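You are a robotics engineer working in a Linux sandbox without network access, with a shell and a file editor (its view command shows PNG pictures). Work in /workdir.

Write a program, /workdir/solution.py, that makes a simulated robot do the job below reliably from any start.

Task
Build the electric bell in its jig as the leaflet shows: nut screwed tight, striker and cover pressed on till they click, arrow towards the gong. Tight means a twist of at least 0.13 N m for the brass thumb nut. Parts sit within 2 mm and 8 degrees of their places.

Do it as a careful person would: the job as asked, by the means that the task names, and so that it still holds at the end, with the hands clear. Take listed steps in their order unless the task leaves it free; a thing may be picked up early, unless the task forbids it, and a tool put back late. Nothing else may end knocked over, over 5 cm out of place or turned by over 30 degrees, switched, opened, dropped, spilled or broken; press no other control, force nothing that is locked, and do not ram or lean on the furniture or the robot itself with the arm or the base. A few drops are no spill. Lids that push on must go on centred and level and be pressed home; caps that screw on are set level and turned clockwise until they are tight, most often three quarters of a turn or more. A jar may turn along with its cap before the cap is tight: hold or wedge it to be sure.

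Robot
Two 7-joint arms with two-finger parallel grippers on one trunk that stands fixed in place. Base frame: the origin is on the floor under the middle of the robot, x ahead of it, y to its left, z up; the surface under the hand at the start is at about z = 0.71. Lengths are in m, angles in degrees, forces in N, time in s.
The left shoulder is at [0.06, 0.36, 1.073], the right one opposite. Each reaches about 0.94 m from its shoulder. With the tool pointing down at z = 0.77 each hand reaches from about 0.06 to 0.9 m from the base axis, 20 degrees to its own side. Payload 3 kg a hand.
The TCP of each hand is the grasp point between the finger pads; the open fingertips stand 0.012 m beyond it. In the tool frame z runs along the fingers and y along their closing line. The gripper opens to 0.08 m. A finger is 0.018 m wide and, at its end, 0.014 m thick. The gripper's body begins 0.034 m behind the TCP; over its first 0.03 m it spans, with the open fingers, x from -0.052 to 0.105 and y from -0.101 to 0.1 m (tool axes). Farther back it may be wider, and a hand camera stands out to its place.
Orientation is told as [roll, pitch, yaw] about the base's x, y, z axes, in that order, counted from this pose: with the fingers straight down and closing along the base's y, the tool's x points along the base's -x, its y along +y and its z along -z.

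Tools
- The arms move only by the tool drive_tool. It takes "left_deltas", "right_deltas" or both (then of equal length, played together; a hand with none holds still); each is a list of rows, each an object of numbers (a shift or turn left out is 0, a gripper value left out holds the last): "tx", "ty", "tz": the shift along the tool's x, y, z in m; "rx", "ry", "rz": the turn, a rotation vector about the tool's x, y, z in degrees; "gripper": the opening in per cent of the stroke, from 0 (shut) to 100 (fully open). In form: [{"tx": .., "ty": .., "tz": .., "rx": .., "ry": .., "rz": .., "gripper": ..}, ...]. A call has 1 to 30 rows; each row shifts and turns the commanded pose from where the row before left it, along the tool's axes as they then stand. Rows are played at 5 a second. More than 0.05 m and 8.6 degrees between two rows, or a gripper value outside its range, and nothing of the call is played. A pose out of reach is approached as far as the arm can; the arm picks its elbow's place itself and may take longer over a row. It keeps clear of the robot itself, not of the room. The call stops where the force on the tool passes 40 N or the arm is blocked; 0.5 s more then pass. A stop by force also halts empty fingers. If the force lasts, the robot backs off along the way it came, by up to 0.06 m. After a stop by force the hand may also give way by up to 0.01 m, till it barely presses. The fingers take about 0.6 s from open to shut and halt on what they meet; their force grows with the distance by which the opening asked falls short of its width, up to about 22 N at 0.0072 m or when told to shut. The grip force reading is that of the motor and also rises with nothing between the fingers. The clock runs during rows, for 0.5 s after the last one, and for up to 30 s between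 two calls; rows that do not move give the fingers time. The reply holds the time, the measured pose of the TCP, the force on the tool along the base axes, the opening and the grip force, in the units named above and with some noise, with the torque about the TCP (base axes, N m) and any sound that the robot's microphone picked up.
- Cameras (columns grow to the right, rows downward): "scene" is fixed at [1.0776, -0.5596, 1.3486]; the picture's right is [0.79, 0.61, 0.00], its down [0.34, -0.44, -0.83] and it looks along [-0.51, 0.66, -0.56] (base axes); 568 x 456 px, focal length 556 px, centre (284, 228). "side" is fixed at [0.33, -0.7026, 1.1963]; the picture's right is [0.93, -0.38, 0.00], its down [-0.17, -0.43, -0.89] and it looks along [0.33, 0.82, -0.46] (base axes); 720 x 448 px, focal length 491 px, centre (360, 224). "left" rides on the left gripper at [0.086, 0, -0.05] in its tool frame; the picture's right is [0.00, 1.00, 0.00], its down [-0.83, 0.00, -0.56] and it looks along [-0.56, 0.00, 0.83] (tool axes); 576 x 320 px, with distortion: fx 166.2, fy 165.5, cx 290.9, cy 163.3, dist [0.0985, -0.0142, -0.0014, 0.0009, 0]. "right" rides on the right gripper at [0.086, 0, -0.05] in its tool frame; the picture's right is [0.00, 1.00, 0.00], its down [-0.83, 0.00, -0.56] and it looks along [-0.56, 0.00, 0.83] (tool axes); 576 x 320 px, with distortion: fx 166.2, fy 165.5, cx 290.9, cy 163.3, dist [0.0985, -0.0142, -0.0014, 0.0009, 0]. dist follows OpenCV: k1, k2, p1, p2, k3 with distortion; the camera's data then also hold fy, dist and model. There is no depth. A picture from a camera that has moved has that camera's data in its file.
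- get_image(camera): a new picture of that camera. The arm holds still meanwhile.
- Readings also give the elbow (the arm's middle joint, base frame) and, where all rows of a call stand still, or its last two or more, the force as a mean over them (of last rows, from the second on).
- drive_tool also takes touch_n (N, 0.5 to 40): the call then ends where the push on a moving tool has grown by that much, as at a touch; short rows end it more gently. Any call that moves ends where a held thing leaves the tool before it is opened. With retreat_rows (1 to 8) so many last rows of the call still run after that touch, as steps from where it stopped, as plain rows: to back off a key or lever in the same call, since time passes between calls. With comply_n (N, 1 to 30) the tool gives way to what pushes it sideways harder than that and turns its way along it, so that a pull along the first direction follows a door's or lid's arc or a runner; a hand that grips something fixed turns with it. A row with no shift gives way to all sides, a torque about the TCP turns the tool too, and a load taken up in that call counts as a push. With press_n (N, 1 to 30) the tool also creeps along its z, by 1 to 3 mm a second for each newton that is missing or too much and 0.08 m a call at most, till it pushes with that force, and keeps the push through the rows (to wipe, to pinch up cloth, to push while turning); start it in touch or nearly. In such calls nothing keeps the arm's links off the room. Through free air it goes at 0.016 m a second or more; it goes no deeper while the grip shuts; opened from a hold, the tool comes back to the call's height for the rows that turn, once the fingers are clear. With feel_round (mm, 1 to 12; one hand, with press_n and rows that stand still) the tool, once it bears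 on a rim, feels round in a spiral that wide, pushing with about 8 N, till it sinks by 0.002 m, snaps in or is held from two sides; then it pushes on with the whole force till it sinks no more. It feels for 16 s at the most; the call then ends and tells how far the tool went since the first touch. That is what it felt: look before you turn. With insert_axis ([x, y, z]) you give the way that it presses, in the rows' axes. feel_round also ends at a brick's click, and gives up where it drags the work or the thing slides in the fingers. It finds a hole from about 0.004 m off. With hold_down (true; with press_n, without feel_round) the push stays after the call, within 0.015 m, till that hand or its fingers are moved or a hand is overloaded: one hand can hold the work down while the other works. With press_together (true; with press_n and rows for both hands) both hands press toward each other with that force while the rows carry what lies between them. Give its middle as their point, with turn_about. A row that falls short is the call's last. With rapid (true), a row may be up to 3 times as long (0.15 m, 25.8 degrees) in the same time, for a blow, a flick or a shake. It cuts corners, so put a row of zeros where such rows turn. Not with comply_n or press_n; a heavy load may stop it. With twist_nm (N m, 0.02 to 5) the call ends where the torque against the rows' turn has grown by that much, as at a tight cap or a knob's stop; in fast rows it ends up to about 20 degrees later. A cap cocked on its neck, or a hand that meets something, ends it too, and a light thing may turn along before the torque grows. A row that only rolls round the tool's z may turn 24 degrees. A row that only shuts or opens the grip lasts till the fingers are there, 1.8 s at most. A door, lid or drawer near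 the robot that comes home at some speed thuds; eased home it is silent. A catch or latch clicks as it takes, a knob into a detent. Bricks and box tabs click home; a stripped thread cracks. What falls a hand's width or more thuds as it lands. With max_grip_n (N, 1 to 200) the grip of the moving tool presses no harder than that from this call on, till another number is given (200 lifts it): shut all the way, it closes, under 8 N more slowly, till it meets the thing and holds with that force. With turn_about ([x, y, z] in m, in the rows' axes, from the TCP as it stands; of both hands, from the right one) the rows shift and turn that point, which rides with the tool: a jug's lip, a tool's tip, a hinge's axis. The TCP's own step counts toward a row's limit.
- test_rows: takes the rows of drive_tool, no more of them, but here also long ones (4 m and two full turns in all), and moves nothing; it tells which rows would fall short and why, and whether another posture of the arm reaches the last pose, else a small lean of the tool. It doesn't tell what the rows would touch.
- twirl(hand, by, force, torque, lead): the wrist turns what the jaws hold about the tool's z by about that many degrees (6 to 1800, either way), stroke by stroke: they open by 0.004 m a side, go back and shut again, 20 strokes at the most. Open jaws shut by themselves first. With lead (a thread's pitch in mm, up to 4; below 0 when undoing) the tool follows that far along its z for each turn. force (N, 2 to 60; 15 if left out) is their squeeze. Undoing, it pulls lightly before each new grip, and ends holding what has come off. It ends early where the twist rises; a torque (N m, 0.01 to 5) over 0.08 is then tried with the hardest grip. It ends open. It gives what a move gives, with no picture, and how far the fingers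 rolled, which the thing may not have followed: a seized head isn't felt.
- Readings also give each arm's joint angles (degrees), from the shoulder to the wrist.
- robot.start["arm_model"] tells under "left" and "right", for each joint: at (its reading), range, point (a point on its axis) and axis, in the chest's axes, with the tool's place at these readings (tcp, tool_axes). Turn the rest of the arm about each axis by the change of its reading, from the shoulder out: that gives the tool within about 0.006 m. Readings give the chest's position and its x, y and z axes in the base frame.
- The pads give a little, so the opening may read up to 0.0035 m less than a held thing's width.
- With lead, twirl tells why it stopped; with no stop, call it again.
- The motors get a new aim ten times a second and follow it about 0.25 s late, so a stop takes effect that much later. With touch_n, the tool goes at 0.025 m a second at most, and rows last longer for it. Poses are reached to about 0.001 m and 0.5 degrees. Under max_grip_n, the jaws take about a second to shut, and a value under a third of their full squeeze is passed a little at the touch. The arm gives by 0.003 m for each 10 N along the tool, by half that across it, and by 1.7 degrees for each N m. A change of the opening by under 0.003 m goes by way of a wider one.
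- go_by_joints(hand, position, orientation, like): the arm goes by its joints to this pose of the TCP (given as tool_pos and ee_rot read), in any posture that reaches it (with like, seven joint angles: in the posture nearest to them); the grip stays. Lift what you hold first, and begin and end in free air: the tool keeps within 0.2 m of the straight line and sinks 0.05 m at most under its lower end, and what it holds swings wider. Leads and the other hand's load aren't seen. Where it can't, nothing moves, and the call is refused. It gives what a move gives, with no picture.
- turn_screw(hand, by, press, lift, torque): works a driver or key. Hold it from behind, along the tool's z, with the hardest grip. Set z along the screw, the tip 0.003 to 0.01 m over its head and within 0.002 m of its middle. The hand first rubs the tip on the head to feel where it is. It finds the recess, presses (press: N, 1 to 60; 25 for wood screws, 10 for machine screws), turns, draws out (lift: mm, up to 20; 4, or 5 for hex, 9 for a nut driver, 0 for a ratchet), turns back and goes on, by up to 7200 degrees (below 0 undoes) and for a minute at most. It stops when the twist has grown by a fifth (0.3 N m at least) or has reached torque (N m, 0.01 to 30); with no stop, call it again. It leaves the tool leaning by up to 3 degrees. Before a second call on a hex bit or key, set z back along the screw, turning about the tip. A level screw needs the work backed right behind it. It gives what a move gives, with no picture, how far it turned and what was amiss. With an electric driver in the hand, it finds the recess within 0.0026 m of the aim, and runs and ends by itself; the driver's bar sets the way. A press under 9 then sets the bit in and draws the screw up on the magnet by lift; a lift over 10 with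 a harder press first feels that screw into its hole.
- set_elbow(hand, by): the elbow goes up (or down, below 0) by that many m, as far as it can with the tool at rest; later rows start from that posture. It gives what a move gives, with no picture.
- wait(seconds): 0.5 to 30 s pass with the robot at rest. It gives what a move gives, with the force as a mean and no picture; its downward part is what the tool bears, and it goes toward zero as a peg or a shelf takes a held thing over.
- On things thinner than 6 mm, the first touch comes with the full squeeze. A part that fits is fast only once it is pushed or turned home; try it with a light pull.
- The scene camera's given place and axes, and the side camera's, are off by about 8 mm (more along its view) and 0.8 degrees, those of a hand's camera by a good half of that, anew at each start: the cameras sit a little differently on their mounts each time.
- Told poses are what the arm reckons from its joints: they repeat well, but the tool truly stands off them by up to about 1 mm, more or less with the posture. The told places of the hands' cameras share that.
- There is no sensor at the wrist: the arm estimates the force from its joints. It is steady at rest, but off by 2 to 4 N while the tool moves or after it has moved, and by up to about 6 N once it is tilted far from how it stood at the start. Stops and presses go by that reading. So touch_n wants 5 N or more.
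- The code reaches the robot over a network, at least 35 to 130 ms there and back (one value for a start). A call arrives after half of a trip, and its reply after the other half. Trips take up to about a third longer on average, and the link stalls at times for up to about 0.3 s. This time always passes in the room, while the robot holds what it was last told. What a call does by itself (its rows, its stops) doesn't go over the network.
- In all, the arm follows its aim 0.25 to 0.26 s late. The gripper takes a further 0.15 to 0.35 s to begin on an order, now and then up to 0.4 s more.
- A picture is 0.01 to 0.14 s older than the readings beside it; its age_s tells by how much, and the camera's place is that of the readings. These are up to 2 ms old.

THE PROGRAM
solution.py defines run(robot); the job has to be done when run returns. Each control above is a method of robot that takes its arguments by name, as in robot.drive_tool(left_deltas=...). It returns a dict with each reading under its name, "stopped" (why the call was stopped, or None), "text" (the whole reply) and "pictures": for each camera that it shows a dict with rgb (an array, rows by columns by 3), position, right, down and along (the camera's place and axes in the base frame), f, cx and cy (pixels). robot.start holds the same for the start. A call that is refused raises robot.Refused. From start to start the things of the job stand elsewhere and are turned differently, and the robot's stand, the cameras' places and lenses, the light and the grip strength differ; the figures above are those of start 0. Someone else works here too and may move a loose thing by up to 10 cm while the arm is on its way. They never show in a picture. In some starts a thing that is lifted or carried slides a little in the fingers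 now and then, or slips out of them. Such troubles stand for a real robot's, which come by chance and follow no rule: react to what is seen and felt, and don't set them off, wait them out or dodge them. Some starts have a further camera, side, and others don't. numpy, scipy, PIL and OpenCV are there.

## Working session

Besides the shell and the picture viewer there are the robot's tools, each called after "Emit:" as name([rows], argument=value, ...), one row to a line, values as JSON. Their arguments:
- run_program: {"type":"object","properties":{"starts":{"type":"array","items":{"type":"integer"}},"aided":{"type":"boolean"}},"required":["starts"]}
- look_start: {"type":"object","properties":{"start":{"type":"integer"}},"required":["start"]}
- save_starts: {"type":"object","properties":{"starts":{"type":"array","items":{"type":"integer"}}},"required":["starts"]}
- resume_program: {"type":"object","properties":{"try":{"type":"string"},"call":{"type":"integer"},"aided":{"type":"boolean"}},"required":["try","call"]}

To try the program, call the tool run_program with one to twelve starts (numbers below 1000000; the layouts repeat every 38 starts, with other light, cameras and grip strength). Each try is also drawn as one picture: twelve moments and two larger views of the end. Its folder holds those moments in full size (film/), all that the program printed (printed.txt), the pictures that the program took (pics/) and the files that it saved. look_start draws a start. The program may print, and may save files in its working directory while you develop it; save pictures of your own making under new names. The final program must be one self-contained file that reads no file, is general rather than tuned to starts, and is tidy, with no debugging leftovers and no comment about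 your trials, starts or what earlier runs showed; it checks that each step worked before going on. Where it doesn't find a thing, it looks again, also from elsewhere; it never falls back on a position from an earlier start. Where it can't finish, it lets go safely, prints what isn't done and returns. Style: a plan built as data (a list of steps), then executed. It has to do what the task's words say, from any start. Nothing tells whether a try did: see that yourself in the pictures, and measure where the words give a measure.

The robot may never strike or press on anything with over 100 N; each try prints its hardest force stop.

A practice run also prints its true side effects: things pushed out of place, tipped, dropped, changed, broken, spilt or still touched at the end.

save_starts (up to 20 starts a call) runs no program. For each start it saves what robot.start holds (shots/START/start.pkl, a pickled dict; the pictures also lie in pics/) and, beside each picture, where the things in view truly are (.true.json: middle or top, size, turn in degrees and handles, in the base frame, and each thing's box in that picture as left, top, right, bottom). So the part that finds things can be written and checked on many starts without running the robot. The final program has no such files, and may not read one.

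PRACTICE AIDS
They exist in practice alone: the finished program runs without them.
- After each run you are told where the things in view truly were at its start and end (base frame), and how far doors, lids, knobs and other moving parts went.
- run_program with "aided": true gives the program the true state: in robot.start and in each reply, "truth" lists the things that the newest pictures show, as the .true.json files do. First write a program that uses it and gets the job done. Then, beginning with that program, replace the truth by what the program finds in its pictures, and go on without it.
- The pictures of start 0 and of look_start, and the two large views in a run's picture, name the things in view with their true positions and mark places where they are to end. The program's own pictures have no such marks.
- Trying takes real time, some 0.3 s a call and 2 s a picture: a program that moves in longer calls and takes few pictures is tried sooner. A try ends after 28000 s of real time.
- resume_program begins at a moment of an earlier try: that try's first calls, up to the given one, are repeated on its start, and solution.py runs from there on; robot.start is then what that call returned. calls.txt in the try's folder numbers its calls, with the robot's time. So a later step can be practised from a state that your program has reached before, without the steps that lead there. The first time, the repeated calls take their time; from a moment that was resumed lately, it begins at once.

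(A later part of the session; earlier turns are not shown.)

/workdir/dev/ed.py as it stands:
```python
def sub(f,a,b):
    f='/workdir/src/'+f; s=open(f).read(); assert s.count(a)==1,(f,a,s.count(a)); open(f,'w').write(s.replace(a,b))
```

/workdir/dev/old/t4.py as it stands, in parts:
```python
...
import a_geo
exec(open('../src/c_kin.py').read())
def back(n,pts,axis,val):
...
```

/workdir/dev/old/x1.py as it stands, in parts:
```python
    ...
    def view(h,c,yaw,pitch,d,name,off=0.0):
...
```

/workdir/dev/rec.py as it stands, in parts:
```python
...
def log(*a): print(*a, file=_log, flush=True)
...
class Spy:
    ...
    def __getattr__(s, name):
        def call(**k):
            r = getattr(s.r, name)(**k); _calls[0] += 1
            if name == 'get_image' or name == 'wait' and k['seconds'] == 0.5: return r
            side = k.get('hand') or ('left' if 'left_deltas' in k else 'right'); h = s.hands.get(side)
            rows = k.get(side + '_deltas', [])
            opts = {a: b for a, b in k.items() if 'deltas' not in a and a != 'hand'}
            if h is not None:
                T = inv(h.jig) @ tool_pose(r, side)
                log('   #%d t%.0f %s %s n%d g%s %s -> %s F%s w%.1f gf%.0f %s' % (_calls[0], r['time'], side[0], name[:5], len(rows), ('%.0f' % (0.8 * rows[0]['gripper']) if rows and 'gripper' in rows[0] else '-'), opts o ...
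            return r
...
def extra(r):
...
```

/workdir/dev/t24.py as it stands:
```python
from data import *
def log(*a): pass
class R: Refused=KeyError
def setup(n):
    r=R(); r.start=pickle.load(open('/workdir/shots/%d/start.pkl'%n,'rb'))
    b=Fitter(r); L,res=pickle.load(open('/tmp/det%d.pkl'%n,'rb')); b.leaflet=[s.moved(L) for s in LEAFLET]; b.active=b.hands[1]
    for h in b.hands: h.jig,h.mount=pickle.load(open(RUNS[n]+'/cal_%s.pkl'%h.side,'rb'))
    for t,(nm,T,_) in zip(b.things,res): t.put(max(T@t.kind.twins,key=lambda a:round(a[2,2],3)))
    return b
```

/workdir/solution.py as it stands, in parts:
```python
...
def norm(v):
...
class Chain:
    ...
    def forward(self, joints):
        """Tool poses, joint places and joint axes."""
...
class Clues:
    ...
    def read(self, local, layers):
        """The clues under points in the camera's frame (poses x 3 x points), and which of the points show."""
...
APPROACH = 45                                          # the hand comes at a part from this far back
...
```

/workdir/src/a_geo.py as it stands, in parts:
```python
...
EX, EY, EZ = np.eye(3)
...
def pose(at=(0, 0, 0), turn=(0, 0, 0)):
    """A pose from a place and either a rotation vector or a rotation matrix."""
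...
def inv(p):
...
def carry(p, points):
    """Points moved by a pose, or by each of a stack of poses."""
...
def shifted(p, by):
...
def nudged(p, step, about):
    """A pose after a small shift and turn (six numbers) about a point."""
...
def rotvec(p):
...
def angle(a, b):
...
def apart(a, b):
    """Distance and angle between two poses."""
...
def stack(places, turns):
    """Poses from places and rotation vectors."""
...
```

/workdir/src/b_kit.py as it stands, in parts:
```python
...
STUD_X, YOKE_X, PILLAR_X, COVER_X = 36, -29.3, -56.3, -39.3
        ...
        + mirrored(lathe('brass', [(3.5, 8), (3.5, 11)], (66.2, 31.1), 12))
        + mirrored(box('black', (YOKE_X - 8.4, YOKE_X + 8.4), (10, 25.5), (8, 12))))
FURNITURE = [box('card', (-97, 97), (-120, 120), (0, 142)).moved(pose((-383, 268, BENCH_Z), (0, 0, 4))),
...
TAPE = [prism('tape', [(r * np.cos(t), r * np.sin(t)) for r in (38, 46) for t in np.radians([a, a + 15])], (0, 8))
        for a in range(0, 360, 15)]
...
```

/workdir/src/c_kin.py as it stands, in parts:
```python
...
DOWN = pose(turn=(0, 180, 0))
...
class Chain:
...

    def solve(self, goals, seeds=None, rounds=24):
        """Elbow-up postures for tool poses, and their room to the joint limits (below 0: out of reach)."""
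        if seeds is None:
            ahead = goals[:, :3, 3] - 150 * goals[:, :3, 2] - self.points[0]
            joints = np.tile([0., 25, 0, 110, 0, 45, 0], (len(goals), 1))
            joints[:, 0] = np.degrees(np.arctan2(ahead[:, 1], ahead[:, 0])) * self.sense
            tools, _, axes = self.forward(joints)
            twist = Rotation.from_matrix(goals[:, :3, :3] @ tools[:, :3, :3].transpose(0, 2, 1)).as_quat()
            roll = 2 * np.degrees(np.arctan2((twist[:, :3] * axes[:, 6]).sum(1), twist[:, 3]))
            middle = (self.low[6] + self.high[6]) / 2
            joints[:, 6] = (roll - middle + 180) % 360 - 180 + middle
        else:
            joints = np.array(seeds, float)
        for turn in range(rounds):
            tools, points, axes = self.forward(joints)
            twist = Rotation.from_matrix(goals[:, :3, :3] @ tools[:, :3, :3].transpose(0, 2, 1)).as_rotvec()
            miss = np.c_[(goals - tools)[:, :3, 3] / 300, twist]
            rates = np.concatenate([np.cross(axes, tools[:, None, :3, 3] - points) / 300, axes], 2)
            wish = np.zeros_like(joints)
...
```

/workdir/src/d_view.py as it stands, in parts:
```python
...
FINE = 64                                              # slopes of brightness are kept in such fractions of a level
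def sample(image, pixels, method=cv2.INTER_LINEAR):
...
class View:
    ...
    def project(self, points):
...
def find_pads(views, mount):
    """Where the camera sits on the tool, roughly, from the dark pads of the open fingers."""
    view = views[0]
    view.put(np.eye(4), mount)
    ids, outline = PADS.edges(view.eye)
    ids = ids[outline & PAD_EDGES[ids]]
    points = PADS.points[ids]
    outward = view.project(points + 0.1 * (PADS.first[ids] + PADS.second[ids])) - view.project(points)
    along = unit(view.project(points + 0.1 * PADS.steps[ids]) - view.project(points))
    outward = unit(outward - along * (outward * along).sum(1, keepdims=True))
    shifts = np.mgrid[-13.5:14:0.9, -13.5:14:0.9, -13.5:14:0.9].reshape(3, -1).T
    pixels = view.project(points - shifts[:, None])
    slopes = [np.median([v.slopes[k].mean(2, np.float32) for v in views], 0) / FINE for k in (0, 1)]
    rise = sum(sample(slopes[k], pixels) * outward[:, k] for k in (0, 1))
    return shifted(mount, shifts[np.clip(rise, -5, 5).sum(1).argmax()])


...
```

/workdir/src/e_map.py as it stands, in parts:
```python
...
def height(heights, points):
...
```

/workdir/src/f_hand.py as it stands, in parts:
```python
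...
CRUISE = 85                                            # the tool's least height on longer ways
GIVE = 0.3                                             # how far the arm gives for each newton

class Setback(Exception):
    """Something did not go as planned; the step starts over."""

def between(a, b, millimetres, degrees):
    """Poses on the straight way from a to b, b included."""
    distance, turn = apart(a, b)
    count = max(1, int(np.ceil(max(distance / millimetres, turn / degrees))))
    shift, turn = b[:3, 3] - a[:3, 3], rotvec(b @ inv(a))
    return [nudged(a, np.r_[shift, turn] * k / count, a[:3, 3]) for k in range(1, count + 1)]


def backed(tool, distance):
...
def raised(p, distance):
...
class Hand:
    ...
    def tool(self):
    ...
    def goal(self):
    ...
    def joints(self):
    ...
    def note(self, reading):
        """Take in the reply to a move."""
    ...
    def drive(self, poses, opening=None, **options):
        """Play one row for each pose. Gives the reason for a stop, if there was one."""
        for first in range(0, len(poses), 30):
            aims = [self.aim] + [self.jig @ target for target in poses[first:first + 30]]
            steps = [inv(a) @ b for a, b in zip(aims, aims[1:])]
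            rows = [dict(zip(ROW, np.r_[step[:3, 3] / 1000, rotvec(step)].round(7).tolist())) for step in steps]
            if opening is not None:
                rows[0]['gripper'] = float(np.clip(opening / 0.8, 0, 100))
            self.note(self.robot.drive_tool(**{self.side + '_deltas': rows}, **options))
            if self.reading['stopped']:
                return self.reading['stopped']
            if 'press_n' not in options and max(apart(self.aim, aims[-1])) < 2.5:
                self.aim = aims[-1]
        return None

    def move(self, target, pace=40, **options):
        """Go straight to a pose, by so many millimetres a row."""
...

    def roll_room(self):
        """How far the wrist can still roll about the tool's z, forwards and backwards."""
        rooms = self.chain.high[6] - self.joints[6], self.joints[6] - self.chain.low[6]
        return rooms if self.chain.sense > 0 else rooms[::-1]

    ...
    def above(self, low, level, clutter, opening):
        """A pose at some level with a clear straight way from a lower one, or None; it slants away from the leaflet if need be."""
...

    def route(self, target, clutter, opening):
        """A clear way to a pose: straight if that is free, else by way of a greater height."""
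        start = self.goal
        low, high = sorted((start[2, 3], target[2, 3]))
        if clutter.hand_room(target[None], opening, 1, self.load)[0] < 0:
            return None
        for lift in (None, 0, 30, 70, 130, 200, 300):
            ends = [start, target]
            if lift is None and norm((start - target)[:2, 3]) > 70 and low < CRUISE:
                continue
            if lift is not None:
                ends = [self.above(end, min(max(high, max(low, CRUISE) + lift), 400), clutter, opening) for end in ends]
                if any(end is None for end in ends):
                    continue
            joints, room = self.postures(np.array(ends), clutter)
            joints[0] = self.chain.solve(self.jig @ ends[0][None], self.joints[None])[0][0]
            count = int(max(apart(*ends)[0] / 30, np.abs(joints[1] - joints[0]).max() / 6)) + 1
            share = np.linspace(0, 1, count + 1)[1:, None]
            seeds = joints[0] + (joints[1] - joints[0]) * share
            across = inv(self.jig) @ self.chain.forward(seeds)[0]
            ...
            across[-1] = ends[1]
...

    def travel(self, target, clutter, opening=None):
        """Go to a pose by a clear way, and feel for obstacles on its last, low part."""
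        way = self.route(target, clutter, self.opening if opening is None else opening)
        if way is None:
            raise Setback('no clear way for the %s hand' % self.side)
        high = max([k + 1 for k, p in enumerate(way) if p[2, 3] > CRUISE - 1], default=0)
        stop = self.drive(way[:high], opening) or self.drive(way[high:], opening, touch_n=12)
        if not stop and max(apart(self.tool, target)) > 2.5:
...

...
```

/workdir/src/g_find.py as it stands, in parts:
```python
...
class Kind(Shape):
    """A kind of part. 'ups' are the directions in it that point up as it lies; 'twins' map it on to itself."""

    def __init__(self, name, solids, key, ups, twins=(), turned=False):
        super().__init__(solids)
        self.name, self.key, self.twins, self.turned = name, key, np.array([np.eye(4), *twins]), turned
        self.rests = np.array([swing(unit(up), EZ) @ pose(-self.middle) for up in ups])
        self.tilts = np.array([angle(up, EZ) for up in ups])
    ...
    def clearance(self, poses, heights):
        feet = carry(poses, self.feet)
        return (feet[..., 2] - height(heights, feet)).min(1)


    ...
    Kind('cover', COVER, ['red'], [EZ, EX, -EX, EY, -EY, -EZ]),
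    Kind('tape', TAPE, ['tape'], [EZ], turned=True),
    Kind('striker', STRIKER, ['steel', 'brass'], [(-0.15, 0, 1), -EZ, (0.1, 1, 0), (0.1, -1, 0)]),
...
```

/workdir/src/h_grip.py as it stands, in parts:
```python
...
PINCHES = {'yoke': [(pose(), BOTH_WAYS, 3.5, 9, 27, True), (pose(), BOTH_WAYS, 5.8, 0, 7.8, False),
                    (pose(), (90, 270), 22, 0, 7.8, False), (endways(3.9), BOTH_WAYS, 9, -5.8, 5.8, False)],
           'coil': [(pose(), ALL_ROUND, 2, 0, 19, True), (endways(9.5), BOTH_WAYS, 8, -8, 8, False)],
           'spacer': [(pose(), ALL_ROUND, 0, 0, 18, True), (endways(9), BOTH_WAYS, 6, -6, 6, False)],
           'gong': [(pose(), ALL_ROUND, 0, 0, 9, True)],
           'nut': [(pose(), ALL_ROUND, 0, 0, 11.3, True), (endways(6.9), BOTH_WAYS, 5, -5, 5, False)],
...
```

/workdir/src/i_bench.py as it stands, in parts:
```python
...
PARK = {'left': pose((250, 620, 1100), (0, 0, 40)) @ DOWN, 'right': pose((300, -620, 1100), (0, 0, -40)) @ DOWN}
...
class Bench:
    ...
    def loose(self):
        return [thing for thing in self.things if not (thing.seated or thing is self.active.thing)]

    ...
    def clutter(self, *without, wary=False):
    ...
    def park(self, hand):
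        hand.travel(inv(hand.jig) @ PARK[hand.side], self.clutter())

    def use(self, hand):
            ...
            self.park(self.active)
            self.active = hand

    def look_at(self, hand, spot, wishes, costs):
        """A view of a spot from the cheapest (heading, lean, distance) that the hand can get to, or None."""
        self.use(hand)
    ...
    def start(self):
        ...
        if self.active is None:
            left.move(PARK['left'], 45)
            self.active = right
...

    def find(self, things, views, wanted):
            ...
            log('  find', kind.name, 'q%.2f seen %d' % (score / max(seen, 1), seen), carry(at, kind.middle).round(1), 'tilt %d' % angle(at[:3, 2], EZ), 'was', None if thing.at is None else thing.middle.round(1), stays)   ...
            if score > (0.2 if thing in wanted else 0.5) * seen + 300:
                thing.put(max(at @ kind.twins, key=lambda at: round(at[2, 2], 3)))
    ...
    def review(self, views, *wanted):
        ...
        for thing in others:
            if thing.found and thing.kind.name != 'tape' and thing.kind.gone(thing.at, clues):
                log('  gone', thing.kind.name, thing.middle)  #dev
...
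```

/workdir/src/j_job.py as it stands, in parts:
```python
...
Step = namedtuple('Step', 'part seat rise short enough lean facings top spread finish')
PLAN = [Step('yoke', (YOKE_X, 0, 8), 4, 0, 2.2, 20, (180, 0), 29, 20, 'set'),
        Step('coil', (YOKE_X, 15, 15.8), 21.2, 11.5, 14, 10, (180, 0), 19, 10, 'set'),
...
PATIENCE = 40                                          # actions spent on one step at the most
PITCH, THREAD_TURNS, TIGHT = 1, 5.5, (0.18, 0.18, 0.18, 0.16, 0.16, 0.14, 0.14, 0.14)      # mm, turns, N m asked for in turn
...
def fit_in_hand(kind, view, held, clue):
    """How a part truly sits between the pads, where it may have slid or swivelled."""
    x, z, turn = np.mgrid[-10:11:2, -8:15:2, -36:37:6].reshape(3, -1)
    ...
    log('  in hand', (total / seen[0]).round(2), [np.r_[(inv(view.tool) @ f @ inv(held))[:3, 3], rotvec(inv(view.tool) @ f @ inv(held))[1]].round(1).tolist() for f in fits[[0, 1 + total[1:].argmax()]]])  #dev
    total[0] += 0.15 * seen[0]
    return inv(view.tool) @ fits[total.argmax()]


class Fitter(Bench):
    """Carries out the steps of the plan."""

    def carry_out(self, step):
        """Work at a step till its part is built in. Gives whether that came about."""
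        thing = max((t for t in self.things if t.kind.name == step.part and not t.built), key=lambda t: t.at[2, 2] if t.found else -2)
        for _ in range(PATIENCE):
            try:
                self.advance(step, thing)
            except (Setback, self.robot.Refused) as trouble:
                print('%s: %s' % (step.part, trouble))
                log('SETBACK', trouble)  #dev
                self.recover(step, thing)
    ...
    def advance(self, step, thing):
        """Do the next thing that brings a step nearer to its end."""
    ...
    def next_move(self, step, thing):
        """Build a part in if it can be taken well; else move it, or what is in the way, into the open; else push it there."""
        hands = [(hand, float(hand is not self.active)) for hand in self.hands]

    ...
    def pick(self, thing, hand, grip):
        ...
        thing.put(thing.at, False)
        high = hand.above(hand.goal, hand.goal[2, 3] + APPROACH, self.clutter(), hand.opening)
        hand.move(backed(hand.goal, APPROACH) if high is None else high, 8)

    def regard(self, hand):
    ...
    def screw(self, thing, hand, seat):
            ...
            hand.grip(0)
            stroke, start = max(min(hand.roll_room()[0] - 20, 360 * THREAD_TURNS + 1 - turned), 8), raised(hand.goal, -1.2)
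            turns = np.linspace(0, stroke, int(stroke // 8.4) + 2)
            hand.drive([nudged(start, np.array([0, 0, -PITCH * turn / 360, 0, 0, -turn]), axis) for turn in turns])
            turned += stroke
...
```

```bash
cd /workdir/dev && python3 - <<'E'
from ed import sub
sub('d_view.py',"""    pixels = view.project(points - shifts[:, None])
    slopes = [np.median([v.slopes[k].mean(2, np.float32) for v in views], 0) / FINE for k in (0, 1)]
    rise = sum(sample(slopes[k], pixels) * outward[:, k] for k in (0, 1))
    return shifted(mount, shifts[np.clip(rise, -5, 5).sum(1).argmax()])
""","""    slopes = np.stack([np.median([v.slopes[k].mean(2, np.float32) for v in views], 0) / FINE for k in (0, 1)], 2)
    rises = [np.clip((sample(slopes, view.project(points - some[:, None])) * outward).sum(2), -5, 5).sum(1)
             for some in np.array_split(shifts, 30)]
    return shifted(mount, shifts[np.concatenate(rises).argmax()])
""")
# posture
sub('c_kin.py',"def solve(self, goals, seeds=None, rounds=24):\n        \"\"\"Elbow-up postures for tool poses, and their room to the joint limits (below 0: out of reach).\"\"\"",
"def solve(self, goals, seeds=None, wrist=None, rounds=24):\n        \"\"\"Elbow-up postures for tool poses, and their room to the joint limits (below 0: out of reach).\n\n        They are sought from some seeds, or else with the last joint within half a turn of a given angle.\"\"\"")
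sub('c_kin.py',"middle = (self.low[6] + self.high[6]) / 2\n","middle = (self.low[6] + self.high[6]) / 2 if wrist is None else wrist\n")
sub('f_hand.py',"joints[0] = self.chain.solve(self.jig @ ends[0][None], self.joints[None])[0][0]","joints[0] = self.chain.solve(self.jig @ ends[0][None], wrist=self.joints[6])[0][0]")
sub('f_hand.py','''def between(a, b, millimetres, degrees):
    """Poses on the straight way from a to b, b included."""
    distance, turn = apart(a, b)
    count = max(1, int(np.ceil(max(distance / millimetres, turn / degrees))))
    shift, turn = b[:3, 3] - a[:3, 3], rotvec(b @ inv(a))
    return [nudged(a, np.r_[shift, turn] * k / count, a[:3, 3]) for k in range(1, count + 1)]
''','''def partway(a, b, shares):
    step = np.r_[b[:3, 3] - a[:3, 3], rotvec(b @ inv(a))]
    return [nudged(a, step * share, a[:3, 3]) for share in shares]


def between(a, b, millimetres, degrees):
    """Poses on the straight way from a to b, b included."""
    distance, turn = apart(a, b)
    count = max(1, int(np.ceil(max(distance / millimetres, turn / degrees))))
    return partway(a, b, np.arange(1, count + 1) / count)
''')
sub('f_hand.py','''            if 'press_n' not in options and max(apart(self.aim, aims[-1])) < 2.5:
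                self.aim = aims[-1]
''','''            if 'press_n' not in options and max(apart(self.aim, aims[-1])) < 6:
                self.aim, = partway(aims[-1], self.aim, [0.35])           # the arm's steady error is learnt bit by bit
''')
sub('f_hand.py','''    def roll_room(self):''','''    def swing_to(self, place):
        """Go by the joints to a high pose in the robot's frame, and into the posture that the plans reckon with."""
        like = self.chain.solve(place[None])[0][0]
        turn = Rotation.from_matrix((place @ DOWN)[:3, :3]).as_euler('xyz', degrees=True)
        try:
            self.note(self.robot.go_by_joints(hand=self.side, position=(place[:3, 3] / 1000).tolist(),
                                              orientation=turn.tolist(), like=like.tolist()))
        except self.robot.Refused:
            log('  swing refused')  #dev
            self.move(inv(self.jig) @ place, 45)

    def roll_room(self):''')
sub('f_hand.py','''        """Go to a pose by a clear way, and feel for obstacles on its last, low part."""
        way = self.route''','''        """Go to a pose by a clear way, first undoing an upper arm that has twisted far round."""
        if abs(self.joints[2]) > 80:
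            log('  twisted', self.joints)  #dev
            self.follow(inv(self.jig) @ READY, clutter)
            self.swing_to(READY)
        self.follow(target, clutter, opening)

    def follow(self, target, clutter, opening=None):
        """Go to a pose by a clear way, and feel for obstacles on its last, low part."""
        way = self.route''')
sub('f_hand.py',"GIVE = 0.3 ","READY = pose((600, 0, 1100)) @ DOWN                    # high over the bench, in the robot's frame\nGIVE = 0.3 ")
sub('i_bench.py',"""        hand.travel(inv(hand.jig) @ PARK[hand.side], self.clutter())
""","""        hand.follow(inv(hand.jig) @ READY, self.clutter())
        hand.swing_to(PARK[hand.side])
""")
sub('i_bench.py',"""            self.active = hand

""","""            self.active = hand
            hand.swing_to(READY)

""")
sub('i_bench.py',"left.move(PARK['left'], 45)","left.swing_to(PARK['left'])")
# tape
sub('i_bench.py',"if not (thing.seated or thing is self.active.thing)]","if thing.kind.name in PINCHES and not (thing.seated or thing is self.active.thing)]")
sub('i_bench.py',"if thing.found and thing.kind.name != 'tape' and thing.kind.gone","if thing.found and thing.kind.gone")
sub('i_bench.py',"if score > (0.2 if thing in wanted else 0.5) * seen + 300:","if score > (kind.least * seen + 300 if thing in wanted else 0.5 * seen + 800):")
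sub('g_find.py','''    """A kind of part. 'ups' are the directions in it that point up as it lies; 'twins' map it on to itself."""

    def __init__(self, name, solids, key, ups, twins=(), turned=False):
        super().__init__(solids)
        self.name, self.key, self.twins, self.turned = name, key, np.array([np.eye(4), *twins]), turned
''','''    """A kind of part. 'ups' are the directions in it that point up as it lies; 'twins' map it on to itself;
    'least' is the poorest match that still counts as finding it."""

    def __init__(self, name, solids, key, ups, twins=(), turned=False, least=0.2):
        super().__init__(solids)
        self.name, self.key, self.twins, self.turned, self.least = name, key, np.array([np.eye(4), *twins]), turned, least
''')
sub('g_find.py',"Kind('tape', TAPE, ['tape'], [EZ], turned=True)","Kind('tape', TAPE, ['tape'], [EZ], turned=True, least=0.05)")
# yoke
sub('b_kit.py',"(10, 25.5), (8, 12))","(10, 25.5), (8, 14))")
sub('j_job.py',"Step('yoke', (YOKE_X, 0, 8), 4, 0, 2.2,","Step('yoke', (YOKE_X, 0, 8), 6, 0, 3,")
# screw
sub('j_job.py',"""            stroke, start = max(min(hand.roll_room()[0] - 20, 360 * THREAD_TURNS + 1 - turned), 8), raised(hand.goal, -1.2)
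            turns = np.linspace(0, stroke, int(stroke // 8.4) + 2)
""","""            stroke = np.clip(min(hand.roll_room()[0] - 20, 360 * THREAD_TURNS + 1 - turned), 8, 250)
            start, turns = raised(hand.goal, -1.2 if turned < 360 else -0.5), np.linspace(0, stroke, int(stroke // 8.4) + 2)[1:]
""")
E
python3 t37.py | tail -12; grep -n "GROUND\|BASE" ../src/*.py | cut -c1-170
```

```text
find_jig 148 137
views 164 164
pads 171 172
find 386 269
yoke 386 270
coil 386 270
coil 386 270
spacer 386 270
gong 386 270
nut 386 270
striker 386 271
cover 386 271
../src/b_kit.py:32:BASE = ([box('black', (-75, 75), (-40, 40), (0, 8)),
../src/e_map.py:31:GROUND = stamp(np.full(MAP_SIZE, BENCH_Z, np.float32), BOARD + FITTINGS + BASE)
../src/e_map.py:32:ROOM = stamp(GROUND.copy(), FURNITURE)
../src/g_find.py:36:        self.add([s.moved(view.tool) for s in view.hand] + BENCH + BOARD + FITTINGS + BASE + FURNITURE + solids)
../src/i_bench.py:11:JIG = Shape(LANDMARKS.solids[:4] + BASE[1:6], 1.5)
../src/i_bench.py:99:        others, points = self.leaflet + BOARD + BASE + self.solids(thing), carry(thing.at, thing.kind.feet[:40])
../src/i_bench.py:149:            heights = stamp(GROUND.copy(), self.leaflet[:1] + solids)
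../src/j_job.py:172:        tool = raised(place, -hand.thing.kind.clearance(place[None], GROUND)[0]) @ inv(hand.held)
```

```bash
cd /workdir/dev && python3 - <<'E'
from ed import sub
sub('g_find.py',"""        feet = carry(poses, self.feet)
        return (feet[..., 2] - height(heights, feet)).min(1)
""","""        feet = (carry(some, self.feet) for some in np.array_split(poses, 1 + len(poses) // 300))
        return np.concatenate([(some[..., 2] - height(heights, some)).min(1) for some in feet])
""")
E
time python3 t37.py | tail -11
```

```text
views 164 164
pads 171 171
find 309 309
yoke 309 309
coil 309 310
coil 309 310
spacer 309 310
gong 309 310
nut 310 310
striker 310 311
cover 311 311
real	1m1.848s
user	1m27.979s
sys	0m0.282s
```

```bash
cd /workdir/dev && python3 - <<'E'
from ed import sub
sub('j_job.py',"""    total[0] += 0.15 * seen[0]
    return inv(view.tool) @ fits[total.argmax()]
""","""    slides, down = (inv(view.tool) @ fits @ inv(held))[:, :3, 3], -view.tool[2, :3]
    odd = norm(slides - np.maximum(slides @ down, 0)[:, None] * down)
    total[1:] -= (0.15 + 0.05 * odd[1:]) * seen[0]
    return inv(view.tool) @ fits[total.argmax()]
""")
sub('j_job.py','''    """How a part truly sits between the pads, where it may have slid or swivelled."""''','''    """How a part truly sits between the pads, where it may have swivelled or slid, most likely downwards."""''')
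sub('j_job.py',"""        for _ in range(PATIENCE):
            try:
                self.advance(step, thing)
            except (Setback, self.robot.Refused) as trouble:
                print('%s: %s' % (step.part, trouble))
""","""        self.troubles = []
        for _ in range(PATIENCE):
            try:
                self.advance(step, thing)
            except (Setback, self.robot.Refused) as trouble:
                if str(trouble) not in dict(self.troubles):
                    print('%s: %s' % (step.part, trouble))
                self.troubles.append((str(trouble), self.active))
""")
sub('j_job.py',"hands = [(hand, float(hand is not self.active)) for hand in self.hands]","hands = [(hand, (hand is not self.active) + sum(0.5 for _, which in self.troubles if which is hand)) for hand in self.hands]")
sub('j_job.py','''    """Carries out the steps of the plan."""
''','''    """Carries out the steps of the plan."""

    troubles = ()                                      # what has gone wrong in the present step, and with which hand
''')
sub('f_hand.py',"""        if way is None:
            raise Setback('no clear way""","""        if way is None:
            if self.goal[2, 3] < 2 * CRUISE:
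                self.rise(30, clutter)
            raise Setback('no clear way""")
sub('f_hand.py','''    def route(self, target''','''    def rise(self, distance, clutter):
        """Go up a little, or else backwards."""
        high = self.above(self.goal, self.goal[2, 3] + distance, clutter, self.opening)
        self.move(backed(self.goal, distance) if high is None else high, 8)

    def route(self, target''')
sub('j_job.py',"""        high = hand.above(hand.goal, hand.goal[2, 3] + APPROACH, self.clutter(), hand.opening)
        hand.move(backed(hand.goal, APPROACH) if high is None else high, 8)
""","""        hand.rise(APPROACH, self.clutter())
""")
s=open('rec.py').read()
s=s.replace("w%.1f gf%.0f %s' %","w%.1f gf%.0f j%s %s' %").replace("r[side + '_grip_force'], extra(r))","r[side + '_grip_force'], np.round(r[side + '_joint angles'][:3]).astype(int), extra(r))")
open('rec.py','w').write(s)
E
cat > t38.py <<'E'
from t24 import *
b=setup(0)
for h in b.hands:
    print(h.chain.solve(READY[None]),h.chain.solve(PARK[h.side][None]), Rotation.from_matrix((PARK[h.side]@DOWN)[:3,:3]).as_euler('xyz',degrees=True))
    a,c=h.chain.solve(np.array([READY,PARK[h.side]]))[0]
    print(h.chain.forward(a+(c-a)*np.linspace(0,1,7)[:,None])[0][:,:3,3].round())
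E
python3 t38.py; cd ..; dev/build.sh dev/rec.py dev/wrap.py; python3 -c "import ast;ast.parse(open('solution.py').read())"
```

```text
(array([[33.69, 16.9 , -0.  , 91.72,  0.  , 71.39, 33.73]]), array([61.72])) (array([[-47.29, -36.32,   0.  , 148.63,  -0.  ,  67.69,  -7.25]]), array([25.37])) [ -0.  -0. -40.]
[[ 600.    0. 1100.]
 [ 626. -152. 1119.]
 [ 611. -295. 1130.]
 [ 561. -420. 1134.]
 [ 485. -517. 1131.]
 [ 395. -584. 1119.]
 [ 300. -620. 1100.]]
(array([[33.68, 16.91,  0.  , 91.68,  0.02, 71.42, 33.7 ]]), array([61.68])) (array([[-53.85, -42.98,   0.  , 152.9 ,   0.01,  70.1 , -13.83]]), array([21.1])) [ 0. -0. 40.]
[[ 600.    0. 1100.]
 [ 625.  164. 1124.]
 [ 602.  317. 1139.]
 [ 539.  445. 1144.]
 [ 451.  539. 1139.]
 [ 350.  597. 1124.]
 [ 250.  620. 1100.]]
```

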